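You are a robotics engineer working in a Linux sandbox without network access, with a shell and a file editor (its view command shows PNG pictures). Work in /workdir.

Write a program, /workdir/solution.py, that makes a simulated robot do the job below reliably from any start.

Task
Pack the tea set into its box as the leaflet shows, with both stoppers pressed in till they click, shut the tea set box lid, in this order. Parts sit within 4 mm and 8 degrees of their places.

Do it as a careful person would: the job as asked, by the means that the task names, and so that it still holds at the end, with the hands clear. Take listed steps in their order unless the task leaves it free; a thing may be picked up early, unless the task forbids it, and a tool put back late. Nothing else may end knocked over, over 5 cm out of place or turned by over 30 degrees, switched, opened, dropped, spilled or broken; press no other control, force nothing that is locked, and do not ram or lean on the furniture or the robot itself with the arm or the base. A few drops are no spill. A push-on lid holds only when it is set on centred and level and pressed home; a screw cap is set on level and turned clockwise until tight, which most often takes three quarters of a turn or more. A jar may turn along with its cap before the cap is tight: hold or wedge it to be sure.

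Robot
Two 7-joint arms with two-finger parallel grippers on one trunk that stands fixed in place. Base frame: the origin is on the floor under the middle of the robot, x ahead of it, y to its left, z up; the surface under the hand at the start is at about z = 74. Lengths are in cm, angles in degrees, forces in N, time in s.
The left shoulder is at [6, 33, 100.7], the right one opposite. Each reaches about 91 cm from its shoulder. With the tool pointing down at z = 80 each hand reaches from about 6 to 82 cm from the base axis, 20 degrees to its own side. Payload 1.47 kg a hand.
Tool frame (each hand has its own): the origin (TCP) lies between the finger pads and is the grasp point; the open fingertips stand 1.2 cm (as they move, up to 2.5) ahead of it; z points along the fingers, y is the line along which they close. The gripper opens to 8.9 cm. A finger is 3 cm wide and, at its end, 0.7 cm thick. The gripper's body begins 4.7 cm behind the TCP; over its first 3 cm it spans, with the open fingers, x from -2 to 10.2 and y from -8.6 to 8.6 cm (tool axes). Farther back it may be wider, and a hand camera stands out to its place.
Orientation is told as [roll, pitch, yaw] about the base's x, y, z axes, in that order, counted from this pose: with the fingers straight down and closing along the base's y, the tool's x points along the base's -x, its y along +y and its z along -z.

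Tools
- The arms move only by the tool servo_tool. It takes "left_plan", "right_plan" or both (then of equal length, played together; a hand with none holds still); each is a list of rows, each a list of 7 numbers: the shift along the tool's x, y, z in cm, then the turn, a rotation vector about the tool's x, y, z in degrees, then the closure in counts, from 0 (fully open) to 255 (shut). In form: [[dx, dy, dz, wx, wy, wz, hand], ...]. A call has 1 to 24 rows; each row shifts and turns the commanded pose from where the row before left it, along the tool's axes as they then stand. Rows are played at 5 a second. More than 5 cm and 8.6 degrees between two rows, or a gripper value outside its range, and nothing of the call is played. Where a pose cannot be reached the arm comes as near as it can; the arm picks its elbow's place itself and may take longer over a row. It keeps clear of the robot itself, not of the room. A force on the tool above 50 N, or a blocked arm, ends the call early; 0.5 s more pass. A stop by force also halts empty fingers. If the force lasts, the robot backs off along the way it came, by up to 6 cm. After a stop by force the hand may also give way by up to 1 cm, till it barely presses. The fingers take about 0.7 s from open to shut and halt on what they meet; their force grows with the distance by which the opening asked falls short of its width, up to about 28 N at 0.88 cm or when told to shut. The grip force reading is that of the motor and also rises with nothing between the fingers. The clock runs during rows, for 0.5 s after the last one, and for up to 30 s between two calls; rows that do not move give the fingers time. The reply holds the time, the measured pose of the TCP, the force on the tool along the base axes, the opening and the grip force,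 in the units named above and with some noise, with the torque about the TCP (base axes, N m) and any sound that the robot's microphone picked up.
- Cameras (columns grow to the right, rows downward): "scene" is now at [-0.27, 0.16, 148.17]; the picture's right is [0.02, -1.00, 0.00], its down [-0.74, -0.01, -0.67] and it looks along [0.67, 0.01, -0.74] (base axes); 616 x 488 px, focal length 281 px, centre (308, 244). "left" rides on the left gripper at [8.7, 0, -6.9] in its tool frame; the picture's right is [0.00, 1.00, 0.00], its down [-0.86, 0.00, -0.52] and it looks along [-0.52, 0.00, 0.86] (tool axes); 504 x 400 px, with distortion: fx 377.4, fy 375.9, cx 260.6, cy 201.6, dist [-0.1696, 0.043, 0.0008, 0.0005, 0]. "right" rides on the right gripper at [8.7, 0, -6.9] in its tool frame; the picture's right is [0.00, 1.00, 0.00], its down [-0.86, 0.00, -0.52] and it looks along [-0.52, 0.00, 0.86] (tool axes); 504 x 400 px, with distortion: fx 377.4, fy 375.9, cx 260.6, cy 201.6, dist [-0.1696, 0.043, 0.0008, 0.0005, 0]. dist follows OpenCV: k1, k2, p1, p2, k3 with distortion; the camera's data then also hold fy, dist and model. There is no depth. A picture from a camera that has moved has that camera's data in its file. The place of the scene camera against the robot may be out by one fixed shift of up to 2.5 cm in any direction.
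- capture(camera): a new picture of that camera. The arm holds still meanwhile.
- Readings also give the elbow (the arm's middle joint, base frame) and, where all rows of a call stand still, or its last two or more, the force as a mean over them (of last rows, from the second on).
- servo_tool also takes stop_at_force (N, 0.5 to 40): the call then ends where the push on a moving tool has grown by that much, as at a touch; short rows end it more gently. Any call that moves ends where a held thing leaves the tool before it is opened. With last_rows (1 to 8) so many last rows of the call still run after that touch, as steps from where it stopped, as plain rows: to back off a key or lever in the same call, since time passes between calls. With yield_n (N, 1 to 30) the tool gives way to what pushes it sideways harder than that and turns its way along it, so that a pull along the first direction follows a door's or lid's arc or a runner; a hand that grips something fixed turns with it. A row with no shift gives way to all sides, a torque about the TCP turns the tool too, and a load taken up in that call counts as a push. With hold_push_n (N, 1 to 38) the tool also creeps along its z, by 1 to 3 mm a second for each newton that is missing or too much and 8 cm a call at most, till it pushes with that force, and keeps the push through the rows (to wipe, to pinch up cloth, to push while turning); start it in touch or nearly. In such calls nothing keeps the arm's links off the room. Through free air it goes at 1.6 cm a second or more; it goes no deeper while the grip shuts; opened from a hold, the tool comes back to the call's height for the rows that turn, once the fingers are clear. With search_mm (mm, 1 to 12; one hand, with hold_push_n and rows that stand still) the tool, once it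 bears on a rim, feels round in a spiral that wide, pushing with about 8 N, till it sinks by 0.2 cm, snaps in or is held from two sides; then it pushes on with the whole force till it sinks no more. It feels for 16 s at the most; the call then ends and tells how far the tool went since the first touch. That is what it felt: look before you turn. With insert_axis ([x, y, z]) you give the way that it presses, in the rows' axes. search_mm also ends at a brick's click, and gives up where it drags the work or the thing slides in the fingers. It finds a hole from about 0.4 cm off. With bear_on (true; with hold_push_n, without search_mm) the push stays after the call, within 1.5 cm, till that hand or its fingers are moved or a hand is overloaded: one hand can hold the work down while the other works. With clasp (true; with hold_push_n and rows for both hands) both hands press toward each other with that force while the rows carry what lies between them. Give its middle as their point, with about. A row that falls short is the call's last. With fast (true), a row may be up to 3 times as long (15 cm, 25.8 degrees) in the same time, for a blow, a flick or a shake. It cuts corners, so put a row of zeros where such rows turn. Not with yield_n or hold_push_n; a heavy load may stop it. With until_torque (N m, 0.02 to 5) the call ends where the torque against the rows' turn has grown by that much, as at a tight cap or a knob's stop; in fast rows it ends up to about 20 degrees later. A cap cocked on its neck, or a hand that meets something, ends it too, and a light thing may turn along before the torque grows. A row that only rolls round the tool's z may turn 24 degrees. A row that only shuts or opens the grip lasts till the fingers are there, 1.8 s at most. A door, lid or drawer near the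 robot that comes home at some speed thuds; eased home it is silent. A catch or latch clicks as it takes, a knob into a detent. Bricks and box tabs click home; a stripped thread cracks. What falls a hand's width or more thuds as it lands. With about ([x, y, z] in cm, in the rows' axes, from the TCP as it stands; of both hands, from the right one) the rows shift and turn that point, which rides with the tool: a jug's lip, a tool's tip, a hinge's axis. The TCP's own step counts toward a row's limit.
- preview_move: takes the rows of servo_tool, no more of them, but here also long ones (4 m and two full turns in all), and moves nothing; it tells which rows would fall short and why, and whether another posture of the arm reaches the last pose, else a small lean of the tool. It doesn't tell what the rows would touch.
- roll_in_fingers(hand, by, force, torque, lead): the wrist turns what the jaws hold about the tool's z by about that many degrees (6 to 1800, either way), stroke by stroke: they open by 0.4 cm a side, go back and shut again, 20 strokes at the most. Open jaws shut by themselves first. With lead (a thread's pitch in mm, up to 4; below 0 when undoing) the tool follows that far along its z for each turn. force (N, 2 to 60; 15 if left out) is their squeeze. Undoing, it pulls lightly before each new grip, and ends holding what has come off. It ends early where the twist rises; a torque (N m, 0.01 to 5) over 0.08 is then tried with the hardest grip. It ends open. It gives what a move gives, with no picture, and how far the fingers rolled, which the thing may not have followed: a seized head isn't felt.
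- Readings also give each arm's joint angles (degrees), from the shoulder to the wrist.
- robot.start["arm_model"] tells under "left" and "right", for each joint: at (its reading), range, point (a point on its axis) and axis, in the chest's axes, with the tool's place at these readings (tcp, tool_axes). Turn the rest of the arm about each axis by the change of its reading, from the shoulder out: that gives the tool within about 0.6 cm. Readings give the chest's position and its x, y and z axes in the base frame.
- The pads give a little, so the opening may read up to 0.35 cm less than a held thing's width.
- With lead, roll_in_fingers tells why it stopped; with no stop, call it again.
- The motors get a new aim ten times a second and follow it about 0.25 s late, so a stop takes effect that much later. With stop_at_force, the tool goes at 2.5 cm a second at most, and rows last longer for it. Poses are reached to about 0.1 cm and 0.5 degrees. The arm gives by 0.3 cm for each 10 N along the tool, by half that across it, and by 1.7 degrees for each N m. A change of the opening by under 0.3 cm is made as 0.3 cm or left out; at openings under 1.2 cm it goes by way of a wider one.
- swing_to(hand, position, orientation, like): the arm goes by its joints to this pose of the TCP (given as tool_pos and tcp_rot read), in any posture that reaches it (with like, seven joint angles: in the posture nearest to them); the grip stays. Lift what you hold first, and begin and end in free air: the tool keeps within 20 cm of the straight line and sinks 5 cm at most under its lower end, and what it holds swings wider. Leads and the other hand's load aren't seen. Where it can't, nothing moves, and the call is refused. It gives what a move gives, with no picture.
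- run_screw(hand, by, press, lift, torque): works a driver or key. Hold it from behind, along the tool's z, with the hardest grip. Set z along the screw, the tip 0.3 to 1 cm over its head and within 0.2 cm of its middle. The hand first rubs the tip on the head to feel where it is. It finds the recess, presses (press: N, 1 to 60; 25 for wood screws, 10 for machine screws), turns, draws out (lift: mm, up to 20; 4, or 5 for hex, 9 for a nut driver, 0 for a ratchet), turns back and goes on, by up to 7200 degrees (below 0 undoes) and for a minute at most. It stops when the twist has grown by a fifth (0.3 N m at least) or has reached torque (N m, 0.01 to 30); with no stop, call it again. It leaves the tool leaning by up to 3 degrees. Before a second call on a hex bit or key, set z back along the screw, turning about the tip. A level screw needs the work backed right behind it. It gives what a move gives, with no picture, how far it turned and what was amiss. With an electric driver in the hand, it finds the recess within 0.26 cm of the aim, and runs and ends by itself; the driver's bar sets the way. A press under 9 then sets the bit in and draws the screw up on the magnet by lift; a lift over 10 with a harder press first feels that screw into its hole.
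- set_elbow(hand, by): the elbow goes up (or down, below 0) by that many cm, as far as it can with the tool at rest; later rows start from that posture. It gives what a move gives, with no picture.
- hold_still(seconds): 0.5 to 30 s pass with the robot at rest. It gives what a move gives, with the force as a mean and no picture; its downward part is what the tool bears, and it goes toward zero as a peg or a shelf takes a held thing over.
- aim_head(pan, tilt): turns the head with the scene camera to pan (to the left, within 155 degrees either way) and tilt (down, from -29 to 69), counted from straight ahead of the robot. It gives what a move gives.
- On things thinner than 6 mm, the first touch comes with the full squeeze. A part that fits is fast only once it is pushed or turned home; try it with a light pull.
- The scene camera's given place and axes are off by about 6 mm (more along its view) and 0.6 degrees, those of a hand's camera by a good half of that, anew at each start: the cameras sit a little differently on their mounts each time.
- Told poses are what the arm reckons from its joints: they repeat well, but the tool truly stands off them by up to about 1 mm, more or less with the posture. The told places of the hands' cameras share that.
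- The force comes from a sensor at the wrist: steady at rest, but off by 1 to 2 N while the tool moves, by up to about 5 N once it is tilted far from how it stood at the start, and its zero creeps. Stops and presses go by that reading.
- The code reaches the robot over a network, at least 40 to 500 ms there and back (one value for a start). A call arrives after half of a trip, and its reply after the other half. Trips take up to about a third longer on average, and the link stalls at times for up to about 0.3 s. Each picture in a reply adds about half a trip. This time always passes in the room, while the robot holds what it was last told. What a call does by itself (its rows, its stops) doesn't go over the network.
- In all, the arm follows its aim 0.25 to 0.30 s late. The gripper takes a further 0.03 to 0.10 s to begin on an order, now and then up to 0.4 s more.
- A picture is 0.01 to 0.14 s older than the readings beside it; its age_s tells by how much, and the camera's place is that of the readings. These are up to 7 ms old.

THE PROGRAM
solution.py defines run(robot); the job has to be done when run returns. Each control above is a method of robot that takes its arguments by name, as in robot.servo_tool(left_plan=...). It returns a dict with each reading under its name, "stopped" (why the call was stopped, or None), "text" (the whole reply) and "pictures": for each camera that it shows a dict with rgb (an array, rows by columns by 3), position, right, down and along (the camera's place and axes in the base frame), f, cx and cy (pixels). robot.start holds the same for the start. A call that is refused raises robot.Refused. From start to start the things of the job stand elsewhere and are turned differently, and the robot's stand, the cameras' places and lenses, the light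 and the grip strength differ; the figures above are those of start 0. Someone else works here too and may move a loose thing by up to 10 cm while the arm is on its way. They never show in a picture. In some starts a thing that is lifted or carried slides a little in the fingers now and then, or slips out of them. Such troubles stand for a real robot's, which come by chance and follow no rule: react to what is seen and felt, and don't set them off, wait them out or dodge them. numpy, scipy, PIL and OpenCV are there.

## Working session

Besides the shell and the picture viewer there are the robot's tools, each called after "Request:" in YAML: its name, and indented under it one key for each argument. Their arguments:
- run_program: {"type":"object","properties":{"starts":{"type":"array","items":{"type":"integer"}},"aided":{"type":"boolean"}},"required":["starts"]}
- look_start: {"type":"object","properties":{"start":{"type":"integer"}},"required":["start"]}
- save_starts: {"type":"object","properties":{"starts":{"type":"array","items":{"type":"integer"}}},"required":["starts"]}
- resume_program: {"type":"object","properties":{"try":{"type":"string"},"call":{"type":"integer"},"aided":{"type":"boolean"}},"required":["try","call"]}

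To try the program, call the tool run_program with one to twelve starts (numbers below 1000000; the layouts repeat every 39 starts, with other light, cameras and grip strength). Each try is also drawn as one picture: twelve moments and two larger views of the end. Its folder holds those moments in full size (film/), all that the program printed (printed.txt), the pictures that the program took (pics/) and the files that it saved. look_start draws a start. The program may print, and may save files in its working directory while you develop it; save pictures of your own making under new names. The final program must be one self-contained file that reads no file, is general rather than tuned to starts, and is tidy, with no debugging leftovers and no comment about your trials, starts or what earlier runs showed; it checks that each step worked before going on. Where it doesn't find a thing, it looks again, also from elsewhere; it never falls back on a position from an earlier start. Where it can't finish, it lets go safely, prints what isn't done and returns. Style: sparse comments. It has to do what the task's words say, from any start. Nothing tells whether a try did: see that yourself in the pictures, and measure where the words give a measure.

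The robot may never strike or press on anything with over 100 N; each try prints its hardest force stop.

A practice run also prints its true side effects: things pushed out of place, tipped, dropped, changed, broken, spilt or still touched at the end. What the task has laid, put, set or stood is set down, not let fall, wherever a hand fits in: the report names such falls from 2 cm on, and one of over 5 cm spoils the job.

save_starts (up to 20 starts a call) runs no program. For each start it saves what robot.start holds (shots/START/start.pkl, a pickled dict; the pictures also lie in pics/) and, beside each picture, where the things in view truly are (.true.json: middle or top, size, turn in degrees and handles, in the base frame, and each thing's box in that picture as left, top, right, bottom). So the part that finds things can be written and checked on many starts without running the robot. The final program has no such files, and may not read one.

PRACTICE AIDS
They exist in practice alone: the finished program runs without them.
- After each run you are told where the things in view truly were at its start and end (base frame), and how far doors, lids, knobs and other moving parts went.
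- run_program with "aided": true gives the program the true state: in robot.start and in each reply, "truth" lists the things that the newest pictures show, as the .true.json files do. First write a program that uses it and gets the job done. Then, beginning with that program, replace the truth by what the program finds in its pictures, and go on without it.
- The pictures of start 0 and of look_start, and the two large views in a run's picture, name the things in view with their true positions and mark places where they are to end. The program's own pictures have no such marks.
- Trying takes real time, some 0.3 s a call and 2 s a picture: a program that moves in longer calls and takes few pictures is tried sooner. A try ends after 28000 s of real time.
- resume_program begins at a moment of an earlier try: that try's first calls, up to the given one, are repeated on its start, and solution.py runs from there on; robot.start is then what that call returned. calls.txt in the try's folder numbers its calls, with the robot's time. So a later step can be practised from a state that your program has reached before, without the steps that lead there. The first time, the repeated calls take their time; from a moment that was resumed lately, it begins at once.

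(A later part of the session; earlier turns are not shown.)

```bash
cd /workdir && cat src/g_job.py
```

```text
# ---------------------------------------------------------------- the job

class Packer:
    def __init__(self, robot):
        self.robot, self.world = robot, World()
        self.arms = [Arm(robot, side) for side in SIDES]
        self.planner = Planner(self.world, self.arms)
        self.grips = {}

    def free_arms(self):
        return [arm for arm in self.arms if arm not in self.planner.holds]

    # Moving and looking

    def go(self, arm, goal, opening=None):
        opening = opening or arm.opening
        arm.grip(min(opening, arm.opening))
        stopped = arm.follow(self.planner.route(arm, goal, arm.opening))
        if stopped or norm(arm.state[:3] - goal[:3]) > 2:
            raise Mishap(f'the {arm.side} hand did not arrive: {stopped}')
        arm.grip(opening)

    def park(self, arm):
        if norm(arm.state[:3] - arm.home[:3]) > 3:
            self.go(arm, arm.home)
        if abs(arm.read('joint angles')[2]) > 12:
            arm.swing(arm.home)

    def travel(self, arm, goal, opening=None):
        for other in self.free_arms():
            if other is not arm:
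                self.park(other)
        self.go(arm, goal, opening)

    def look(self, arm):
        view = arm.look()
        view.solids = self.world.solids()
        for holder, balls in self.planner.holds.items():
            if holder is not arm:
                view.cover_balls(balls[:, :3], balls[:, 3] - 1.5)
        return view

    def viewpoints(self, arm, targets, distance):
        """Free states, at random, from which the hand's camera looks at the targets."""
        random = self.planner.random
        states = np.c_[np.zeros((len(targets), 3)), random.uniform(-180, 180, len(targets)),
                       random.choice([0, 15, 31, 31, 45, 60, 75], len(targets))]
        camera = tool_frame(states) @ CAMERA
        states = arm.chain.unwound(shifted(states, targets - distance * camera[:, :3, 2] - camera[:, :3, 3]))
        states = states[(states[:, 2] > TABLE + 11) & (np.abs(states[:, 3] - arm.chain.azimuth(states)) < 150)]
        return states[self.planner.room(arm, states, OPEN, least=3) > 3] if len(states) else states

    def imagine(self, arm, state):
        return arm.wide_view.but(pose=tool_frame(state) @ CAMERA, solids=self.world.solids())

    def look_from_head(self):
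        """Find the open box with the head's camera, which is turned if it has to be."""
        for aim in (None, (0, 45), (25, 45), (-25, 45), (0, 30)):
            if aim:
                self.robot.aim_head(pan=aim[0], tilt=aim[1])
            picture = self.robot.capture(camera='scene')['pictures']['scene']
            scene = View(picture, np.median(View(picture).tone[..., :2], (0, 1)))
            box, match = find_box(scene)
            if match > 0.75:
                return scene, box
        raise Mishap('the open box was not found')

    def prepare(self):
        for arm in self.arms[::-1]:
            arm.swing(arm.home)
            arm.wide_view = arm.look()
        scene, box = self.look_from_head()
        self.world.box = box
        self.world.furnish(scene)
        views = []
        for arm in self.arms:
            views += self.calibrate(arm)
            scene.pose = frame(self.world.box[:3, 3] - box[:3, 3]) @ scene.told
            self.world.furnish(scene)
        for view in views:
            view.solids = self.world.solids()
            self.world.note(view)

    def calibrate(self, arm):
        """Look at the box from several sides, to find both it and how the camera sits on the hand."""
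        world, views, headings = self.world, [], []
        for distance in (36, 21, 33, 21, 30, 36):
            targets = apply(world.box, self.planner.random.uniform((-9, -8, FOAM), (9, 3, FOAM), (400, 3)))
            edges = apply(world.box, BOX_EDGES[::8, 0])

            def merit(state):
                new = min((abs(wrap(state[3] - other)) for other in headings), default=0)
                return np.sqrt(self.imagine(arm, state).shows(edges).mean()) * (60 + new) - 0.3 * abs(state[4] - 20)

            state = max(self.viewpoints(arm, targets, distance), key=merit, default=None)
            if state is None:
                continue
            self.travel(arm, state, OPEN)
            view = self.look(arm)
            box, agree = find_pockets(view, world.box, 1.2 if views else 4.5)
            if agree > 0.4:
                world.box = box
                views.append(view)
                headings.append(state[3])
            if len(views) == 4:
                break
        if len(views) < 2:
            raise Mishap(f'the {arm.side} camera could not make out the box')
        arm.eye, world.box = fit_mount(views, world.box)
        around = apply(world.box, outline(rectangle(-23, 23, -16, 11, 0), 1, True)[:, 0])
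        tints = np.vstack([view.sample(view.project(around[view.shows(around)]))[:, :2] for view in views])
        arm.balance = np.nanmedian(tints, 0)
        for view in views:
            view.tone[..., :2] -= arm.balance
        return views

    def survey(self, enough, passes=1):
        """Look over the table till enough() holds or nothing is left to see."""
        world = self.world
        for _ in range(16):
            wanted = world.cells[(world.seen < passes) & world.on_table(world.cells, 2)][::3]
            if enough() or not len(wanted):
                break
            options = []
            for arm in self.free_arms():
                targets = self.planner.random.choice(wanted, 450)
                for state in self.viewpoints(arm, targets, 35 if passes == 1 else 27)[:90]:
                    effort = 150 + norm((state - arm.state) * [1, 1, 1, 0.2, 0.4]) + 0.7 * abs(state[4] - 31)
                    gain = world.in_view(self.imagine(arm, state), wanted).sum()
                    options.append((gain / effort, arm, state))
            merit, arm, state = max(options, key=lambda option: option[0], default=(0, None, None))
            if merit == 0:
                break
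            self.travel(arm, state, OPEN)
            world.note(self.look(arm))
        return enough()

    def refit_box(self, view, load=None):
        covered = view.covered.copy()
        for part in self.world.parts + [load] * bool(load):
            view.paint(apply(part.pose, part.kind.hull), covered, grow=3)
        box, agree = fit(view.but(covered=covered), lambda _: BOX_EDGES, self.world.box, (0.3, 0.3, 0.08, 0, 0, 0.3),
                         (0.5, 0.25, 0.12), brighter_outside=True)
        if agree > 0.5:
            self.world.set_box(box)
        return agree > 0.5

    # Taking and putting

    def reach_for(self, part, target, arms, kind):
        """Bring a hand over the part and look at it from there. Gives the way to move it."""
        for looks in range(4):
            way = self.planner.way(part, target(), arms, kind)
            if way is None:
                raise Mishap(f'no grip for the {part.kind.name}')
            hover = shifted(way.take, UP * HOVER)
            near = norm((way.arm.state - hover) * [1, 1, 1, 0.06, 0.06]) < 1.5
            if not (near and looks):
                self.travel(way.arm, hover, way.kind.gape)
            if near and looks:
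                return way
            self.inspect(self.look(way.arm), part)
        raise Mishap(f'the {part.kind.name} does not stay put')

    def inspect(self, view, part):
        kind = part.kind
        if not self.world.on_table(part.at):
            part.pose, agree = fit_part(view, kind, part.pose, (0.5, 0.5, 0.3, 6, 6, 5 * bool(kind.period)),
                                        (0.5, 0.25, 0.12), marks=True)
            return
        options = judge(view, kind.colour, part.at + UP * kind.height / 2, yaw_of(part.pose))
        if options:
            part.weight = 0
            self.world.update(part, view, options)
        if kind not in options or options[kind][0] < 0.35:
            self.world.forget(part, 14)
            self.world.note(view)
        if part.kind is not kind or part not in self.world.parts:
            raise Mishap(f'the {kind.name} is not where it was seen')

    def take(self, part, way):
        arm, kind = way.arm, way.kind
        arm.line(shifted(way.take, UP * 3), 1.0)
        if arm.line(way.take, 0.5, stop_at_force=6) and arm.state[2] > way.take[2] + 0.3:
            arm.line(shifted(way.take, UP * HOVER))
            raise Mishap(f'the fingers met something at the {kind.name}')
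        arm.grip(max(kind.width - 1.0, 0))
        width = float(arm.read('opening'))
        if not kind.width - 0.6 < width < kind.width + (0.5 if kind is part.kind else 4):
            arm.grip(kind.gape)
            arm.line(shifted(way.take, UP * HOVER))
            raise Mishap(f'the fingers missed the {kind.name}')
        tool = arm.pose
        across = (part.at - tool[:3, 3]) @ tool[:3, 1] * tool[:3, 1]
        turn = wrap(arm.state[3] - yaw_of(part.pose), 180) if kind is SCOOP else 0
        arm.load = Part(kind, inverse(tool) @ frame(-across) @ part.pose @ frame(turn=turn))
        self.world.parts.remove(part)
        if stopped := arm.line(shifted(way.take, UP * HOVER), 1.0):
            raise Mishap(f'lifting the {kind.name} was stopped: {stopped}')

    def sight_load(self, arm):
        """Measure how the held part sits in the fingers. Gives the picture and the part's pose."""
        view, tool, load = self.look(arm), arm.pose, arm.load
        width = float(arm.read('opening'))
        if width < load.kind.width - 0.75:
            raise Mishap(f'the {load.kind.name} slipped out of the fingers')
        tip = tip_ahead(width)
        fingers = [cuboid(tool, (-1.55, 1.55), y, (tip - 5, tip + 0.05))
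                   for y in ((width / 2, width / 2 + 1.3), (-width / 2 - 1.3, -width / 2))]
        close = view.but(covered=0 * view.covered, solids=fingers)
        pose, agree = fit_part(close, load.kind, tool @ load.pose, (0.4, 0.1, 0.4, 1, 4, 3 * bool(load.kind.period)),
                               (0.8, 0.4, 0.2, 0.1), marks=True, axes=frame(turn=arm.state[3]))
        if agree > 0.4:
            load.pose = inverse(tool) @ pose
        return view, Part(load.kind, tool @ load.pose)

    def aim(self, arm, target, heading):
        """The state at which the held part stands upright at the target."""
        held, period = arm.load.pose, arm.load.kind.period
        state = np.array([0, 0, 0, heading, np.degrees(np.arctan2(held[0, 2], -held[2, 2]))])
        if period:
            state[3] += wrap(yaw_of(target) - yaw_of(tool_frame(state) @ held), period)
        return shifted(state, target[:3, 3] - (tool_frame(state) @ held)[:3, 3])

    def put(self, way, seat):
        arm, world, kind = way.arm, self.world, way.kind
        for attempt in range(3):
            view, held = self.sight_load(arm)
            self.refit_box(view, held)
            target = world.seat_pose(seat)
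            if seat.host:
                host = next(part for part in world.parts if part.kind is seat.host)
                target[:2, 3] = apply(host.pose, seat.at)[:2]
            goal = self.aim(arm, target, way.put[3])
            lowest = max(goal[2] + 0.05, way.put[2] + way.short - (0.1 if way.short else 1))
            goal[2] = lowest
            entry = (1.0 if seat.host else FOAM - seat.at[2]) + 0.4 - way.short
            if stopped := arm.line(shifted(goal, UP * entry), 0.8):
                raise Mishap(f'lowering the {kind.name} was stopped: {stopped}')
            arm.line(shifted(goal, UP * entry))
            arm.line(goal, 0.25, stop_at_force=5)
            if arm.state[2] < goal[2] + 0.45:
                break
            arm.line(shifted(goal, UP * HOVER), 1.0)
        else:
            raise Mishap(f'the {kind.name} does not go into its place')
        clicked = arm.heard('snap')
        if kind in STOPPERS and not clicked:
            arm.line(shifted(goal, -UP * 0.9), 0.15, stop_at_force=17)
            clicked = arm.heard('snap')
        part = Part(kind, target, seat=seat)
        self.release(arm, part)
        return part, clicked

    def release(self, arm, part):
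        arm.grip(arm.load.kind.gape)
        arm.load = None
        self.world.parts.append(part)
        arm.line(shifted(arm.state, UP * HOVER), 1.0)

    def sits_well(self, arm, part):
        view, seat, kind = self.look(arm), part.seat, part.kind
        self.refit_box(view)
        pose, agree = fit_part(view, kind, part.pose, (0.4, 0.4, 0.15, 2, 2, 4 * bool(kind.period)),
                               (0.5, 0.25, 0.12), marks=True)
        off = inverse(self.world.seat_pose(seat)) @ pose
        part.pose = pose
        return agree > 0.4 and norm(off[:3, 3]) < 0.4 and lean_of(off) < 6 and abs(yaw_of(off)) < 6

    def pack(self, part, seat):
        way = self.reach_for(part, lambda: self.world.seat_pose(seat), self.free_arms(), part.kind)
        self.take(part, way)
        self.go(way.arm, shifted(way.put, UP * HOVER))
        part, clicked = self.put(way, seat)
        if not self.sits_well(way.arm, part) or (part.kind in STOPPERS and not clicked):
            print('doubt', part.kind.name, clicked)

    def stage(self, part, seat):
        """Move the part to a place on the table from which it can be packed."""
        staging = self.planner.staging(part, self.free_arms(), seat)
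        if staging is None:
            return False
        target, kind = staging
        way = self.reach_for(part, lambda: target, self.free_arms(), kind)
        self.take(part, way)
        self.go(way.arm, shifted(way.put, UP * HOVER))
        self.set_down(way.arm, part, way.put)
        return True

    def set_down(self, arm, part, goal):
        arm.line(shifted(goal, UP * 1.5), 1.0)
        arm.line(goal, 0.25, stop_at_force=3)
        pose = arm.pose @ arm.load.pose
        part.pose = frame([*pose[:2, 3], TABLE], yaw_of(pose) if part.kind.period else 0)
        part.weight = part.turn_weight = 0
        self.release(arm, part)
        self.world.note(self.look(arm))

    # The lid

    def take_lid(self, grip):
        arm, state = grip.arm, grip.state(self.world.box, self.world.angle)
        self.travel(arm, backed_off(state, 3.5), grip.width + 1.6)
        if arm.line(state, 0.5, stop_at_force=4):
            arm.line(backed_off(state, 3.5))
            raise Mishap('the fingers met something at the lid')
        arm.grip(max(grip.width - 0.35, 0))
        self.grips[arm] = grip
        self.planner.holds[arm] = arm.balls(state)

    def swing_lid(self, grip, angle):
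        world, arm = self.world, grip.arm
        angles = between(np.full(5, world.angle), np.full(5, float(angle)), 5, 99)[:, 0]
        if angle == 0:
            angles = np.r_[angles[angles > 8], 7, 5, 3.5, 2.2, 1.2, 0.4]
        stopped = arm.follow(np.array([grip.state(world.box, a) for a in angles]))
        world.angle = angle
        self.planner.holds[arm] = arm.balls(arm.state)
        if stopped:
            raise Mishap(f'swinging the lid was stopped: {stopped}')

    def let_lid_go(self, grip):
        arm = grip.arm
        arm.grip(grip.width + 1.6)
        del self.planner.holds[arm], self.grips[arm]
        arm.line(backed_off(arm.state, 3.5), 1.0)

    @contextmanager
    def lid_held(self, grip, angle):
        self.take_lid(grip)
        self.swing_lid(grip, angle)
        try:
            yield
        finally:
            worker = self.free_arms()[0]
            self.recover(worker)
            self.park(worker)
            self.swing_lid(grip, LID_OPEN)
            self.let_lid_go(grip)

    def lid_holds(self):
        """Ways to hold the lid part way down: (grip, angle, the other arm)."""
        for (holder, worker), angle in itertools.product(itertools.permutations(self.arms), (20, 45, 70)):
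            if grip := self.planner.lid_grip(holder, angle, TAB + SIDE_WALLS * (angle > 40)):
                yield grip, angle, worker

    def seat_for(self, part):
        return next((seat for seat in SEATS if seat.kind is part.kind and not self.world.filling(seat)), None)

    def clear_behind_lid(self, wanted):
        """One hand holds the lid down while the other fetches what stands behind it."""
        planner, world = self.planner, self.world
        blocked = [part for part in world.loose() if self.seat_for(part)
                   and (part is wanted or planner.taking_cost(part, self.arms) == np.inf)]
        options = []
        for grip, angle, worker in self.lid_holds():
            with planner.supposing(angle, {grip.arm: grip.arm.balls(grip.state(world.box, angle))}):
                costs = {part: planner.taking_cost(part, [worker]) for part in blocked}
                if costs[wanted] < np.inf:
                    options.append((sum(min(cost, 5) for cost in costs.values()) + grip.cost, grip, angle, costs))
        for _, grip, angle, costs in sorted(options, key=lambda option: option[0]):
            worker = next(arm for arm in self.arms if arm is not grip.arm)
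            with planner.supposing(angle, {grip.arm: grip.arm.balls(grip.state(world.box, angle))}):
                if not planner.staging(wanted, [worker], self.seat_for(wanted)):
                    continue
            with self.lid_held(grip, angle):
                for part in sorted(blocked, key=costs.get):
                    if part in world.parts:
                        self.stage(part, self.seat_for(part))
            return True
        return False

    def shut(self):
        steps = self.planner.shutting()
        if not steps:
            raise Mishap('no grip on the lid')
        for grip, angle in steps:
            self.take_lid(grip)
            for other in [other for other in self.grips.values() if other is not grip]:
                self.let_lid_go(other)
                self.park(other.arm)
            self.swing_lid(grip, angle)
        self.let_lid_go(grip)

    # The whole

    def find(self, kind):
        """Loose parts of this kind; looks for them if none is known."""
        world = self.world

        def known():
            return bool(world.loose(kind))

        if not self.survey(known):
            for grip, angle, _ in list({hold[0].arm: hold for hold in list(self.lid_holds())[::-1]}.values()):
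                if not known():
                    with self.lid_held(grip, angle):
                        self.survey(known)
        if not self.survey(known, 2):
            world.seen[:] = 0
            self.survey(known)
        return world.loose(kind)

    def fill(self, seat):
        parts = self.find(seat.kind)
        if not parts:
            raise Mishap(f'no {seat.kind.name} was found')
        ways = {part: way for part in parts if (way := self.planner.way(part, self.world.seat_pose(seat), self.arms))}
        if ways:
            self.pack(min(ways, key=lambda part: ways[part].cost), seat)
        elif not any(self.stage(part, seat) or self.clear_behind_lid(part) for part in parts):
            raise Mishap(f'the {seat.kind.name} cannot be reached')

    def recover(self, arm):
        if arm.load:
            pose = arm.pose @ arm.load.pose
            self.world.forget(Part(arm.load.kind, pose), 20)
            arm.load = None
            arm.grip(OPEN)

    def work(self):
        world = self.world
        self.prepare()
        self.survey(lambda: not world.missing())
        tries = Counter()
        while True:
            packed = [part.kind for part in world.parts if part.seat]
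            todo = [seat for seat in SEATS if not world.filling(seat) and tries[seat] < 5 and seat.host in [None] + packed]
            if not todo:
                break
            tries[todo[0]] += 1
            try:
                self.fill(todo[0])
            except Mishap as mishap:
                print(f'{mishap}; looking again')
                for arm in self.arms:
                    self.recover(arm)
        self.shut()
        for arm in self.arms:
            self.park(arm)


def run(robot):
    Packer(robot).work()
```

View /workdir/start0/pics/000_scene.png

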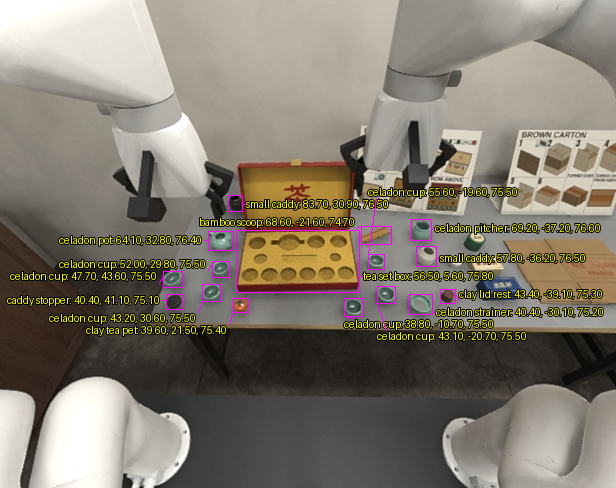

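```bash
cd /workdir && ls runs runs/018_start2 && head -c 9000 runs/018_start2/trace.txt; cat dev/data.py; cat solution.py | head -60
```

```text
runs:
002_start1
004_start0
005_start0
007_start0
008_start24
009_start24
009_start27
010_start0
010_start27
010_start7
011_start10
011_start12
011_start15
011_start19
011_start21
011_start23
011_start25
011_start31
011_start32
011_start33
011_start34
011_start8
012_start27
013_start27
014_start27
015_start27
016_start2
017_start2
018_start2
019_start1
019_start2

runs/018_start2:
calls.txt
film
film.png
map.npz
pics
pics.pkl
printed.txt
solution.py
trace.txt
1 3 r prepare>swing 0 [ 27.98 -48.05 111.94] [ -0.2  10.2 170. ] F [ 0.4 -0.3  0. ] o 8.87 0.1 J [-37 -48  -1 133   4  86 -28] E [ 0 -1  0] 
2 PIC 0 right prepare>look
3 7 l prepare>swing 0 [ 28.02  47.96 111.98] [  -0.1    9.9 -170.1] F [ 0.6 -0.2  0.3] o 8.87 0.1 J [-37 -48  -1 132   4  86 -27] E [0 0 0] 
4 PIC 1 left prepare>look
5 PIC 2 scene prepare>look_from_head
6 12 l prepare>calibrate>travel>go 13 [ 49.67   0.73 103.13] [  -0.1   14.8 -146.8] F [0.2 0.2 0.2] o 8.87 0.1 J [-72 -39  92  96  28  75  51] E [ -8 -13  -5] 
7 PIC 3 left prepare>calibrate>look>look
    calibrate box agree 1.00 d [-0.28 -1.98 -0.41] rot [0.   0.   0.07]
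8 18 l prepare>calibrate>travel>go 23 [45.28  0.1  88.26] [-0.4 14.7 31.9] F [ 0.2 -0.3  0.4] o 8.87 0.0 J [-103  -25  132  108   34   67 -135] E [-4 -6 -1] 
9 PIC 4 left prepare>calibrate>look>look
    calibrate box agree 0.99 d [ 0.01 -0.75  0.04] rot [0.   0.   0.03]
10 22 l prepare>calibrate>travel>go 13 [37.11  9.15 98.  ] [  0.3  44.9 122.6] F [ 0.6 -0.2  0.2] o 8.87 0.1 J [-126   41  160  167   22   11  -44] E [ 3  5 -1] 
11 PIC 5 left prepare>calibrate>look>look
    calibrate box agree 1.00 d [0.51 0.42 0.23] rot [ 0.    0.   -0.02]
12 28 l prepare>calibrate>travel>go 21 [47.58 -1.17 88.54] [  0.   15.2 -78.8] F [ 0.   0.1 -0.1] o 8.87 0.0 J [-111  -31  147   93    7   72  137] E [-4 -4 -1] 
13 PIC 6 left prepare>calibrate>look>look
    calibrate box agree 0.98 d [-0.86  0.06 -0.22] rot [ 0.    0.   -0.01]
  ## calibrate (array([-0.13,  0.33, -0.27, -0.17, -0.14,  0.03]), array([-0.02, -0.01], dtype=float32), array([46.76, -1.59, 74.  ]), -90.75)
14 33 l calibrate>travel>park>go 14 [ 28.02  48.07 111.82] [   0.    10.4 -170.2] F [0.3 0.  0. ] o 8.87 0.1 J [-120   82  150  127  -45  119   36] E [  2  37 -15] 
15 38 l calibrate>travel>park>swing 0 [ 28.05  47.97 112.02] [  -0.2    9.9 -170. ] F [ 0.2 -0.1  0. ] o 8.87 0.0 J [-37 -48  -1 132   4  86 -27] E [0 0 0] 
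16 42 r prepare>calibrate>travel>go 14 [ 47.31   4.22 102.85] [ -0.3  14.8 -90.4] F [0.1 0.4 0.4] o 8.87 0.1 J [  2  10  39 101   6  62 -52] E [ 2 -2  0] 
17 PIC 7 right prepare>calibrate>look>look
    calibrate box agree 0.95 d [-0.02  0.46  0.79] rot [ 0.    0.   -0.09]
18 48 r prepare>calibrate>travel>go 24 [41.44 -8.47 89.29] [-0.3  0.  79.9] F [ 0.2  0.  -0.1] o 8.87 0.1 J [  4  -2  30 132   1  50 134] E [0 0 0] 
19 PIC 8 right prepare>calibrate>look>look
    calibrate box agree 0.93 d [ 0.04 -0.85 -0.02] rot [0.   0.   0.11]
20 52 r prepare>calibrate>travel>go 13 [ 46.63   2.1  100.91] [  0.1  14.8 173. ] F [ 0.6 -0.3 -0.2] o 8.87 0.0 J [ 10   6  37 107 -18  60  61] E [ 1 -1  0] 
21 PIC 9 right prepare>calibrate>look>look
    calibrate box agree 0.90 d [0.4  0.26 0.05] rot [ 0.    0.   -0.15]
22 58 r prepare>calibrate>travel>go 23 [42.08 -2.18 89.23] [ 0.2  0.1 -2.4] F [ 0.1  0.  -0.1] o 8.87 0.2 J [  -8    9   50  123   -9   52 -131] E [ 2 -3  0] 
23 PIC 10 right prepare>calibrate>look>look
    calibrate box agree 0.95 d [-0.89 -0.05 -0.02] rot [0.   0.   0.07]
  ## calibrate (array([ 0.  , -0.2 ,  0.66,  0.27, -0.21, -0.06]), array([-0.05, -0.03], dtype=float32), array([47.08, -1.42, 74.  ]), -90.82)
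  ## note missing white caddy,black caddy,pitcher,pot,white stopper,strainer,lid rest,scoop,tea pet,cup,cup,cup,cup,cup,cup | extra 
  ## note missing white caddy,black caddy,pitcher,pot,white stopper,strainer,lid rest,scoop,tea pet,cup,cup,cup,cup,cup,cup | extra 
  ## note missing white caddy,black caddy,pitcher,pot,strainer,lid rest,scoop,tea pet,cup,cup,cup,cup | extra 
  ## note missing white caddy,black caddy,pitcher,pot,strainer,lid rest,scoop,tea pet,cup,cup,cup,cup | extra 
  ## note missing white caddy,black caddy,pitcher,pot,strainer,lid rest,scoop,tea pet,cup,cup,cup,cup | extra 
  ## note missing white caddy,black caddy,pitcher,pot,strainer,lid rest,scoop,tea pet,cup,cup,cup,cup | extra 
  ## note missing white caddy,black caddy,pitcher,pot,strainer,lid rest,scoop,tea pet,cup,cup,cup,cup | extra 
  ## note missing white caddy,black caddy,pitcher,pot,strainer,lid rest,scoop,tea pet,cup,cup,cup,cup | extra 
24 65 r survey>travel>go 9 [ 38.69 -36.9   97.13] [  0.2  -0.1 -40.5] F [0.2 0.2 0.3] o 8.87 0.1 J [ -29  -30   19  142   10   66 -156] E [1 5 0] 
25 PIC 11 right survey>look>look
  ## note missing black caddy,pot,scoop,tea pet,cup,cup | extra 
26 72 r survey>travel>park>go 19 [ 28.04 -47.86 112.12] [  0.   10.  169.7] F [ 0.5  0.  -0.2] o 8.87 0.1 J [-72 -52  18 131  21  92 -48] E [10  8 -1] 
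27 73 r survey>travel>park>swing 0 [ 27.99 -48.01 111.96] [  0.   10.1 169.8] F [ 0.6  0.1 -0.2] o 8.87 0.1 J [-37 -48  -1 133   4  86 -27] E [ 0 -1  0] 
28 77 l survey>travel>go 12 [44.5  43.79 93.74] [ -0.4  60.4 114.8] F [0.3 0.  0.6] o 8.87 0.1 J [  61  -11 -103  133   49   74 -133] E [-4  4  0] 
29 PIC 12 left survey>look>look
  ## note missing black caddy,pot,scoop,tea pet | extra 
30 83 l survey>travel>go 20 [78.32 -0.83 98.29] [ -0.2  31.  161.8] F [ 0.6 -0.2  0.3] o 8.87 0.0 J [ 54  70 -79  50  75  65 -14] E [-2 -8 -6] 
31 PIC 13 left survey>look>look
  ## note missing black caddy,pot,scoop,tea pet | extra 
32 90 l survey>travel>go 21 [54.53 43.96 93.79] [  0.2  59.7 144.2] F [ 0.8 -0.4  0.1] o 8.87 0.2 J [  56   26  -93  137   96   76 -128] E [  7 -10  -3] 
33 PIC 14 left survey>look>look
  ## note missing black caddy,pot,scoop,tea pet | extra 
34 93 l survey>travel>go 6 [36.17 36.49 98.65] [ -0.1  31.3 138.6] F [0.9 0.4 0. ] o 8.87 0.1 J [  96   66 -142  154   64   98 -109] E [ 17 -18  -8] 
35 PIC 15 left survey>look>look
  ## note missing black caddy,pot,scoop | extra 
36 96 l survey>travel>park>go 8 [ 28.02  48.08 112.03] [   0.     9.9 -170. ] F [0.4 0.  0.2] o 8.87 0.1 J [  72   64 -151  128   38  107  -71] E [ 24 -11  -7] 
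37 102 l survey>travel>park>swing 0 [ 28.06  47.98 111.96] [   0.    10.  -170.2] F [ 0.1  0.  -0.2] o 8.87 0.0 J [-37 -48  -1 132   4  86 -28] E [0 0 0] 
38 104 r survey>travel>go 8 [ 29.44 -63.44  93.73] [   0.2   59.8 -162.4] F [ 2.3 -0.1  0.7] o 8.87 0.0 J [   3  -48  -80  148   19   44 -103] E [-21  -4  -9] 
39 PIC 16 right survey>look>look
  ## note missing black caddy,pot | extra 
40 108 r survey>travel>go 8 [ 25.39 -50.52  93.63] [  -0.3   60.  -108.4] F [1.3 0.8 1.2] o 8.87 0.0 J [  21  -49  -86  137    2   86 -117] E [-20  -8 -10] 
41 PIC 17 right survey>look>look
  ## note missing black caddy,pot | extra 
42 112 r survey>travel>park>go 13 [ 27.88 -47.99 112.06] [  0.1  10.2 170.3] F [ 0.6  0.  -0.1] o 8.87 0.1 J [-36 -48  -2 133   3  86 -27] E [-1 -1  0] 
43 116 l survey>travel>go 13 [70.58 23.54 89.13] [  0.3  74.9 112.8] F [ 0.6 -0.1  0.4] o 8.87 0.0 J [   6   41  -21   97   98   81 -134] E [ 1 -4 -1] 
44 PIC 18 left survey>look>look
  ## note missing black caddy,pot | extra 
45 121 l survey>travel>park>go 14 [ 28.04  48.2  111.85] [  -0.1   10.1 -170.4] F [ 0.2 -0.1 -0.1] o 8.87 0.0 J [-34 -48  -3 133   2  86 -26] E [-1  1  0] 
46 124 r survey>travel>go 10 [ 43.28 -55.24  98.6 ] [  0.   30.7 102.4] F [ 0.3 -0.8 -0.6] o 8.87 0.1 J [-72 -29  47 142  -5  39  56] E [ 4 10 -2] 
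47 PIC 19 right survey>look>look
  ## note missing black caddy,pot | extra 
48 127 r survey>travel>go 5 [ 26.62 -56.9   98.57] [  0.2  31.2 126.9] F [ 0.8 -0.7 -0.4] o 8.87 0.1 J [-51 -59   3 169   0  39   4] E [1 1 0] 
49 PIC 20 right survey>look>look
  ## note missing black caddy,pot | extra 
50 130 r survey>travel>park>go 7 [ 28.06 -48.03 112.07] [ -0.2  10.2 169.7] F [0.3 0.1 0. ] o 8.87 0.2 J [-32 -48  -4 132   2  86 -24] E [-1 -2  0] 
51 134 l survey>travel>go 14 [37.37 56.22 93.62] [ 0.2 60.2 92.6] F [ 0.2 -0.5  0.2] o 8.87 0.0 J [  71  -44 -115  104    7   96 -125] E [-12   8  -5] 
52 PIC 21 left survey>look>look
  ## note missing black caddy,pot | extra 
53 139 l survey>travel>park>go 14 [ 27.92  48.   112.04] [  -0.1   10.  -170. ] F [ 0.3 -0.2 -0.2] o 8.87 0.0 J [-36 -48  -1 132   4  86 -27] E [-1  1  0] 
54 142 r survey>travel>go 12 [ 67.65 -26.98  97.  ] [  0.1  -0.2 120.7] F [ 0.   0.3 -0.1] o 8.87 0.0 J [-15  33  30  75 -16  76  74] E [ 1 -5 -1] 
55 PIC 22 right survey>look>look
  ## note missing black caddy,pot | extra 
56 147 r survey>travel>park>go 12 [ 27.88 -47.9  111.9 ] [ -0.1  10.2 169.7] F [0.4 0.1 0. ] o 8.87 0.0 J [-33 -48  -3 133   2  86 -25] E [-1 -2  0] 
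57 150 l survey>travel>go 12 [72.13 42.82 97.14] [  -0.1    0.1 -122.9] F [0.1 0.  0.2] o 8.87 0.0 J [-18  46  21  51 -15  85  55] E [0 2 0] 
58 PIC 23 left survey>look>look
  ## note missing black caddy | extra 
59 153 l survey>travel>go 7 [72.38 18.7  97.15] [   0.2   -0.1 -124.7] F [-0.2  0.  -0.2] o 8.87 0.1 J [  3  51  23  43 -17  88  74] E [0 2 0] 
60 PIC 24 left survey>look>look
  ## note missing black caddy | extra 
61 159 l survey>travel>park>go 16 [ 28.06  48.05 111.88] [   0.    10.  -170.3] F [ 0.3 -0.2  0. ] o 8.87 0.0 J [-27 -48  -7 133  -1  86 -22] E [-2  4  0] 
62 161 r survey>travel>go 8 [ 53.65 -60.77  98.64] [   0.1   30.7 -151.7] F [1.4 0.5 0.8] o 8.87 0.0 J [-17   8 -24 111  39  56 -90] E [1 1 0] 
63 PIC 25 import pickle,glob,cv2,numpy as np
from lay2 import layout
STARTS=[0,7,27,8,10,12,15,19,21,23,31,32,33,34,25]
def survey(s):
    f=glob.glob(f'/workdir/runs/01[01]_start{s}/log.pkl')[0]
    out,st=pickle.load(open(f,'rb'))
    for o in out: o[3]['rgb']=cv2.imdecode(o[3]['rgb'],1)
    return out,st
KIND={'celadon pot':'pot','celadon pot lid':'pot lid','celadon pitcher':'pitcher','celadon strainer':'strainer','celadon cup':'cup','clay tea pet':'pet','clay lid rest':'rest','bamboo scoop':'scoop'}
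def parts(s):
    T=layout(s);out=[]
    for base in ('caddy','stopper'):
        L=sorted([t for t in T if t['name'].endswith(base)],key=lambda t:-t['centre'][1])
        for t in L:
            out.append((('black ' if (t is L[0] if len(L)==2 else t['centre'][1]>T[0]['centre'][1]) else 'white ')+base,t))
    out+=[(KIND[t['name']],t) for t in T if t['name'] in KIND]
    return T[0],out
"""Pack the tea set into its box as the leaflet shows, then shut the lid.

Units are cm, degrees and N. A tool state is (x, y, z, heading, tilt): the TCP, the compass
direction of the hand's camera side, and how far the fingers swing up toward that side.
"""
import copy
import itertools
from collections import Counter
from contextlib import contextmanager
from dataclasses import dataclass, field, replace

import cv2
import numpy as np
from scipy import ndimage
from scipy.optimize import minimize
from scipy.spatial.transform import Rotation

TABLE, TABLE_DEPTH = 74.0, 70.0
UP = np.array([0.0, 0.0, 1.0])
DOWN = np.diag([-1.0, 1.0, -1.0])
SIDES = {'left': 1, 'right': -1}
OPEN = 8.88


class Mishap(Exception):
    """A step did not work out."""


# ---------------------------------------------------------------- geometry

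def sin(a):
    return np.sin(np.radians(a))


def cos(a):
    return np.cos(np.radians(a))


def wrap(a, period=360):
    return (a + period / 2) % period - period / 2


def bearing(v):
    return np.degrees(np.arctan2(v[..., 1], v[..., 0]))


def norm(v):
    return np.linalg.norm(v, axis=-1)


def grid(*axes):
    return np.stack(np.meshgrid(*axes, indexing='ij'), -1).reshape(-1, len(axes)).astype(float)


def frame(position=(0, 0, 0), turn=(0, 0, 0)):
    """4x4 transform from a position and a rotation vector, or a turn about z."""
    T = np.eye(4)
    T[:3, 3] = position
    T[:3, :3] = cv2.Rodrigues(np.radians(UP * turn if np.isscalar(turn) else np.array(turn, float)))[0]
    return T
```

```bash
cd /workdir && cat src/a_models.py src/b_arm.py > solution.py && cat >> solution.py <<'EOF'

def run(robot):
    np.set_printoptions(precision=1, suppress=True, linewidth=200)
    L, R = Arm(robot, 'left'), Arm(robot, 'right')
    R.swing(R.home); L.swing(L.home)
    def sw(state):
        state = L.chain.unwound(np.array(state, float))
        q0 = np.radians(L.read('joint angles')); t0 = L.reading['clock']
        q1, ok = L.chain.solve(state[None])
        path = L.chain.forward(q0 + np.linspace(0, 1, 5)[:, None] * (q1[0] - q0))[0]
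        try:
            L.swing(state)
            print(state, 'ok', ok, 'dq', np.degrees(np.abs(q1[0] - q0).max()).round(), 't %.1f' % (L.reading['clock'] - t0), 'at', L.state, 'J-err', L.read('joint angles') - np.degrees(q1[0]), L.reading['stopped'])
            if L.reading['stopped']: print(path)
        except robot.Refused as e:
            print(state, 'REFUSED', e)
    sw([54, 5, 86, 0, 0])
    sw([54, 5, 81, 0, 0])
    sw([54, 5, 79.5, 90, 0])
    sw([50, 5, 90, 180, 0])
    sw([52, 30, 82, 0, 0])
    sw([36, 21.5, 77, 180, 0])
    sw([33, 21.5, 76, 180, 0])
    sw([47, 21.5, 86, 0, 0])
    sw([33, 30, 86, 0, 0])
    sw([70, 36, 92, 0, 0])
    sw([70, -22, 92, 0, 0])
    print(L.reading['text'][:600])
EOF
```

```text
(no output)
```

Request:
run_program:
  starts: [0]
  aided: true

```text
start 0: the program ran to its end; ended at 39 s after 13 calls; force stops 0; side effects: gs pet on the floor; picture: runs/020_start0/film.png
truly, at the start (base frame, cm): tea set box middle [56.5, 5.6, 75.8], turned -88.0 degrees; celadon pot middle [64.1, 32.8, 76.4], turned -117.0 degrees; celadon pitcher middle [69.2, -37.2, 76.6], turned 175.0 degrees; celadon strainer middle [40.4, -30.1, 75.2], turned 56.0 degrees; small caddy middle [83.7, 30.9, 76.5], turned 15.0 degrees; small caddy middle [57.8, -36.2, 76.5], turned 163.0 degrees; celadon cup middle [47.7, 43.6, 75.5], turned 175.0 degrees; celadon cup middle [52.0, 29.8, 75.5], turned -87.0 degrees; celadon cup middle [43.2, 30.6, 75.5], turned 148.0 degrees; celadon cup middle [38.8, -10.7, 75.5], turned 126.0 degrees; celadon cup middle [55.6, -19.6, 75.5], turned 71.0 degrees; celadon cup middle [43.1, -20.7, 75.5], turned -48.0 degrees; clay tea pet middle [39.6, 21.5, 75.4], turned 4.0 degrees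; clay lid rest middle [43.4, -39.1, 75.3], turned -105.0 degrees; bamboo scoop middle [68.6, -21.6, 74.7], turned -62.0 degrees; caddy stopper middle [40.4, 41.1, 75.1], turned 120.0 degrees
truly, at the end (base frame, cm): tea set box middle [50.1, 5.8, 75.8], turned -83.0 degrees; celadon pot middle [64.1, 32.8, 76.4], turned -117.0 degrees; celadon pitcher middle [69.2, -37.2, 76.6], turned 175.0 degrees; celadon strainer middle [40.4, -30.1, 75.2], turned 56.0 degrees; small caddy middle [83.7, 30.9, 76.5], turned 15.0 degrees; small caddy middle [57.8, -36.2, 76.5], turned 163.0 degrees; celadon cup middle [47.7, 43.6, 75.5], turned 175.0 degrees; celadon cup middle [52.0, 29.8, 75.5], turned -87.0 degrees; celadon cup middle [43.2, 30.6, 75.5], turned 148.0 degrees; celadon cup middle [36.3, -10.7, 75.5], turned 147.0 degrees; celadon cup middle [55.6, -19.6, 75.5], turned 71.0 degrees; celadon cup middle [43.1, -20.7, 75.5], turned -48.0 degrees; clay tea pet middle [66.5, 21.2, 1.4], turned 10.0 degrees; clay lid rest middle [43.4, -39.1, 75.3], turned -105.0 degrees; bamboo scoop middle [68.6, -21.6, 74.7], turned -62.0 degrees; caddy stopper middle [40.4, 41.1, 75.1], turned 120.0 degrees
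[54.  5. 86. -0.  0.] ok [ True] dq 71.0 t 3.1 at [54.   5.1 86.  -0.2  0. ] J-err [-0.5 -0.1  0.4  0.2 -0.1 -0.1 -0.2] None
[54.  5. 81. -0.  0.] ok [ True] dq 7.0 t 2.0 at [54.   5.  81.1 -0.2  0. ] J-err [-0.5 -0.1  0.5 -0.1 -0.2  0.1 -0.1] None
[54.   5.  79.5 90.   0. ] ok [ True] dq 90.0 t 2.7 at [54.   5.  79.5 90.2  0. ] J-err [-0.1 -0.   0.  -0.  -0.1  0.   0.3] None
[  50.    5.   90. -180.    0.] ok [ True] dq 268.0 t 6.2 at [  50.     5.    90.  -180.2   -0.1] J-err [-1.8 -0.2  1.9  0.2 -0.4 -0.2  0.1] None
[52. 30. 82. -0.  0.] ok [ True] dq 151.0 t 4.0 at [52.  30.  82.   0.1 -0.1] J-err [ 1.3 -0.  -1.3 -0.   0.5  0.3 -0.3] None
[  36.    21.5   77.  -180.     0. ] ok [ True] dq 162.0 t 4.2 at [  36.8   21.3   77.9 -180.    -0.6] J-err [-8.1 -1.1  8.  -0.9  3.2  1.  -3. ] None
[  33.    21.5   76.  -180.     0. ] ok [ True] dq 10.0 t 1.2 at [  33.9   21.1   77.  -180.1   -0.7] J-err [ 0.2 -1.5 -0.4 -0.9  2.2  1.3 -2.3] None
[47.  21.5 86.  -0.   0. ] ok [ True] dq 175.0 t 4.3 at [47.  21.5 86.1 -0.1  0. ] J-err [-2.3 -0.1  2.2  0.   0.   0.1 -0.1] None
[33. 30. 86.  0.  0.] ok [ True] dq 32.0 t 1.8 at [33.  30.  86.1 -0.1  0.1] J-err [ 0.1 -0.2 -0.1  0.1  0.   0.1 -0.1] None
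[70. 36. 92.  0.  0.] ok [ True] dq 91.0 t 2.8 at [70.  36.  92.  -0.1  0. ] J-err [ 0.6  0.1 -0.9 -0.3  0.6  0.2 -0.5] None
[ 70. -22.  92.   0.   0.] REFUSED it found no way there; nothing moved
clock: 38.6
left_tool_pos: [70.05, 36.03, 92.02]
left_tcp_rot: [0.0, 0.0, 179.9]
left_wrist_force: [0.2, -0.3, -0.1]
left_moment: [0.05, 0.04, 0.0]
left_opening: 8.88
left_grip_force: 0.0
left_joint angles: [-2.1, 36.6, -0.9, 73.3, 0.6, 70.1, -3.2]
left_elbow: [27.7, 33.92, 121.08]
right_tool_pos: [27.99, -48.0, 112.04]
right_tcp_rot: [0.1, 10.1, 170.1]
right_wrist_force: [0.1, -0.2, 0.2]
right_moment: [0.03, 0.03, 0.01]
right_opening: 8.88
right_grip_force: 0.1
right_joint angles: [-36.9, -47.8, -0.9, 132.5, 3.9, 86.3, -27.6]
right_elbow: [-8.6, -22.19, 124.28]
chest position: [0.0, 0.0, 100.
```

```bash
cd /workdir/dev && cat > pics.py <<'EOF'
from load import *
import pickle,glob
def pics(run):
    P=pickle.load(open(glob.glob(f'/workdir/runs/{run}*/pics.pkl')[0],'rb'))
    for p in P: p['pic']['rgb']=cv2.imdecode(p['pic']['rgb'],1)
    return P
def mkview(p,eye=None):
    v=View(p['pic'],p['balance'] if p['balance'] is not None else (0,0))
    if p['side']!='scene':
        v.mount(p['eye'] if eye is None else eye); b=finger_balls(p['opening']); v.cover_balls(apply(p['tool'],b[:,:3]),b[:,3]+0.4)
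    return v
class Canvas:
    def __init__(s,p,k=2): s.k=k; s.im=cv2.resize(p['pic']['rgb'][...,::-1],None,fx=k,fy=k,interpolation=cv2.INTER_CUBIC)
    def dots(s,px,c,r=1):
        for x in np.reshape(px,(-1,2)):
            if np.isfinite(x).all() and abs(x).max()<3000: cv2.circle(s.im,tuple((((x+0.5)*s.k-0.5)*16).round().astype(int).tolist()),int(r*16),c,-1,cv2.LINE_AA,4)
    def out(s,t=''):
        im=np.ascontiguousarray(s.im[::-1,::-1]); cv2.putText(im,str(t),(5,20),0,0.6,(0,0,255),2); return im
def sheet(ims,cols,f='/workdir/dev/v.png'):
    ims=list(ims)
    while len(ims)%cols: ims.append(np.zeros_like(ims[0]))
    cv2.imwrite(f,np.vstack([np.hstack(ims[i:i+cols]) for i in range(0,len(ims),cols)]))
EOF
cat > t1.py <<'EOF'
from pics import *
P=pics('018')
for side,idx in (('left',range(3,7)),('right',range(7,11))):
    vs=[mkview(P[i],np.zeros(6)) for i in idx]
    box=P[11]['box']
    for v in vs: v.solids=box_solids(box,108)
    eye,B=fit_mount(vs,box); print(side,eye,B[:3,3],yaw_of(B),[round(P[i]['pic'].get('age_s',-1),2) for i in idx])
    for v in vs:
        f=find_edges(v,BOX_EDGES,B,0.15,True); r=misfit(v,B,f)
        B2,ag=fit(v,lambda _:BOX_EDGES,B,(1,1,1,0,0,2),(0.3,0.15),True); r2=misfit(v,B2,find_edges(v,BOX_EDGES,B2,0.15,True))
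        B3,ag=fit(v,lambda _:BOX_EDGES,B,(1,1,1,2,2,2),(0.3,0.15),True); r3=misfit(v,B3,find_edges(v,BOX_EDGES,B3,0.15,True))
        print('  n',len(r),'mean %.2f sd %.2f'%(r.mean(),r.std()),'| free',(B2-B)[:3,3],'sd %.2f'%r2.std(),'| 6dof',(B3-B)[:3,3],Rotation.from_matrix(B3[:3,:3]@B[:3,:3].T).as_rotvec(degrees=True),'sd %.2f'%r3.std(),'scale %.1f'%v.scale(B[:3,3]))
print(P[3]['truth'][0]); print({k:v for k,v in P[3]['pic'].items() if k!='rgb'})
print([(i,p['who'][-3:],p['load'] and p['load'][0]) for i,p in enumerate(P) if p['load']][:12])
EOF
python3 t1.py; cat ba2.py | head -70
```

```text
left [-0.13  0.33 -0.27 -0.17 -0.14  0.03] [46.76 -1.59 74.  ] -90.74932758674971 [0.13, 0.11, 0.12, 0.11]
  n 564 mean 0.24 sd 0.19 | free [-0.01 -0.   -0.03] sd 0.20 | 6dof [ 0.   -0.   -0.02] [ 0.03 -0.19 -0.02] sd 0.21 scale 9.5
  n 432 mean 0.17 sd 0.24 | free [ 0.   -0.01  0.  ] sd 0.23 | 6dof [-0.   -0.01  0.  ] [-0.14  0.04 -0.  ] sd 0.26 scale 15.4
  n 546 mean 0.17 sd 0.20 | free [-0.01  0.   -0.02] sd 0.19 | 6dof [ 0.   -0.   -0.03] [-0.15 -0.08 -0.  ] sd 0.19 scale 10.1
  n 379 mean 0.22 sd 0.30 | free [0.   0.01 0.01] sd 0.28 | 6dof [-0.    0.01  0.01] [ 0.    0.14 -0.04] sd 0.25 scale 15.3
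right [-0.19 -0.24  0.76  0.07 -0.47 -0.27] [46.74 -1.5  74.  ] -90.65133178939087 [0.1, 0.12, 0.13, 0.11]
  n 564 mean 0.37 sd 0.31 | free [-0.01 -0.01 -0.01] sd 0.33 | 6dof [-0.   -0.01 -0.02] [-0.1  -0.19 -0.03] sd 0.33 scale 9.7
  n 491 mean 0.36 sd 0.27 | free [ 0.01  0.01 -0.01] sd 0.26 | 6dof [ 0.01  0.01 -0.01] [-0.02 -0.01 -0.01] sd 0.26 scale 14.1
  n 562 mean 0.39 sd 0.28 | free [-0.01 -0.02 -0.04] sd 0.32 | 6dof [-0.   -0.02 -0.03] [-0.07 -0.28 -0.01] sd 0.33 scale 10.7
  n 427 mean 0.29 sd 0.33 | free [-0.01  0.01  0.01] sd 0.25 | 6dof [-0.02  0.01  0.01] [-0.08  0.11 -0.01] sd 0.24 scale 15.1
{'name': 'tea set box', 'centre': [46.8, -1.5, 75.8], 'size': [36.4, 22.4, 3.7], 'yaw': -91.0, 'tilt': 0, 'foot_top_z': [74.0, 77.7]}
{'position': array([ 55.15,   4.23, 112.02]), 'right': array([ 0.55, -0.84, -0.  ]), 'down': array([-0.8 , -0.53,  0.28]), 'along': array([-0.24, -0.15, -0.96]), 'f': 377.4, 'cx': 260.6, 'cy': 201.6, 'fy': 375.9, 'dist': array([-0.17,  0.04,  0.  ,  0.  ,  0.  ]), 'model': 'radial', 'age_s': 0.129}
[(28, ['sight_load', 'look', 'look'], 'white caddy'), (29, ['sight_load', 'look', 'look'], 'white caddy'), (30, ['sight_load', 'look', 'look'], 'white caddy'), (170, ['sight_load', 'look', 'look'], 'black caddy'), (171, ['sight_load', 'look', 'look'], 'black caddy'), (172, ['sight_load', 'look', 'look'], 'black caddy')]
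import sys;W_=float(sys.argv[1])
import pickle,numpy as np,cv2
from cam import *
from scipy.spatial.transform import Rotation as Rot
from scipy.optimize import least_squares
from scipy.ndimage import map_coordinates,gaussian_filter1d
np.set_printoptions(precision=3,suppress=True,linewidth=170)
L=[l for l in pickle.load(open('/workdir/runs/007_start0/log.pkl','rb')) if l[0]=='box']
circ=np.array([[-14.5+5.8*i,-7.03,2.45] for i in range(6)]+[[-13.55,5.95,2.82],[-2.9,5.95,3.7],[6.09,5.95,2.98],[13.55,5.95,2.82],[-11.86,-.87,2.14],[11.9,-.9,1.8]])
rect=np.array([-5.05,6.14,-2.9,.32,-8.96,2.25,4.93,6.97])
def model(circ,rect):
    P=[];N=[]
    for i,(x,y,r) in enumerate(circ):
        a=np.arange(40)*np.pi/20
        if i==7: a=a[np.abs(np.sin(a))>0.4]
        n=np.c_[np.cos(a),np.sin(a)];P.append([x,y]+r*n);N.append(n)
    x0,x1,y0,y1,s0,s1,t0,t1=rect
    def seg(a,b,n,k):
        t=np.linspace(0.1,0.9,k)[:,None];P.append(np.array(a)*(1-t)+np.array(b)*t);N.append(np.tile(n,(k,1)))
    seg((x0,y0),(x1,y0),(0,-1),20);seg((x0,y1),(x1,y1),(0,1),20);seg((x0,y0),(x0,y1),(-1,0),8);seg((x1,y0),(x1,y1),(1,0),8)
    seg((s0,t0),(s0,t1),(-1,0),6);seg((s1,t0),(s1,t1),(1,0),6)
    seg((s0,t0),(-6.8,t0),(0,-1),6);seg((s0,t1),(-6.8,t1),(0,1),6)
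    return np.vstack(P),np.vstack(N)
def corr(c,d):
    k=Cam.__new__(Cam);k.__dict__=dict(c.__dict__);k.p=c.p+c.R@d[:3]+d[6:9];k.R=c.R@Rot.from_rotvec(d[3:6],degrees=True).as_matrix();k.K=c.K.copy();k.K[0,0]*=1+d[9]/100;k.K[1,1]*=1+d[9]/100;k.K[0,2]+=d[10];k.K[1,2]+=d[11];k.dist=c.dist+np.r_[d[12]/100,0,0,0,0];return k
cams=[(0 if l[1]=='left' else 1,Cam(l[3])) for l in L]
def world(b,P):
    a=np.radians(b[2]);return np.c_[b[0]+P[:,0]*np.cos(a)-P[:,1]*np.sin(a),b[1]+P[:,0]*np.sin(a)+P[:,1]*np.cos(a),np.full(len(P),b[3])]
def unpack(x): return x[:4],x[4:30].reshape(2,13),x[30:66].reshape(12,3),x[66:74]
x=np.r_[56.5,5.6,-88,77.4,np.zeros(26),circ.ravel(),rect]
x0=x.copy()
for span in (14,8,4,3,3):
    b,D,C,Rc=unpack(x);P,N=model(C,Rc);obs=[]
    for h,c in cams:
        k=corr(c,D[h]);u=k.proj(world(b,P));tg=k.proj(world(b,P+0.01*np.c_[-N[:,1],N[:,0]]))-u
        n=np.c_[tg[:,1],-tg[:,0]];n/=np.linalg.norm(n,axis=1)[:,None];n*=np.sign((n*(k.proj(world(b,P+0.01*N))-u)).sum(1))[:,None]
        t=np.arange(-span-2,span+2.01,.25);S=u[:,None]+n[:,None]*t[:,None]
        im=c.rgb.astype(float);g=im[...,0]+im[...,1]
        v=map_coordinates(g,[S[...,1],S[...,0]],order=1,cval=np.nan)
        d=gaussian_filter1d(v,3,axis=1,order=1)[:,8:-8]*4;ok=np.isfinite(d).all(1);d=np.nan_to_num(d)
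        j=d.argmax(1);ok&=(j>0)&(j<d.shape[1]-1)&(d.max(1)>6)&(np.nanmin(v,axis=1)>70)
        obs.append((ok,u+n*t[8:-8][j][:,None],n))
    def res(x,split=False):
        b,D,C,Rc=unpack(x);P,N=model(C,Rc);W=world(b,P)
        r=[((corr(c,D[h]).proj(W[ok])-o[ok])*n[ok]).sum(1) for (h,c),(ok,o,n) in zip(cams,obs)]
        if split: return r
        pr=np.r_[C[:6,0].mean(),C[:6,1].mean()+7.03,C[0,1]-C[5,1]]*1e3
        return np.r_[np.concatenate(r),pr,(x-x0)[30:]*(30 if span>5 else .1),D[0,6:9]*100,D[:,9:].ravel()*W_]
    x=least_squares(res,x,loss='cauchy',f_scale=span/5).x
b,D,C,Rc=unpack(x);print(b,D,C,Rc,sep='\n')
print(np.array([np.median(np.abs(r)) for r in res(x,True)]))
for (h,c),(ok,o,n),l in zip(cams,obs,L):
    P,N=model(C,Rc);k=corr(c,D[h])
    s=least_squares(lambda e:((k.proj(world(b+np.r_[e[:3],e[3]],P[ok]))-o[ok])*n[ok]).sum(1),np.zeros(4),loss='cauchy',f_scale=.5)
    print(h,l[2][l[1]+'_tool_pos'],l[2][l[1]+'_tcp_rot'],s.x,np.median(np.abs(s.fun)).round(2))
pickle.dump((b,D),open('cal0.pkl','wb'))
```

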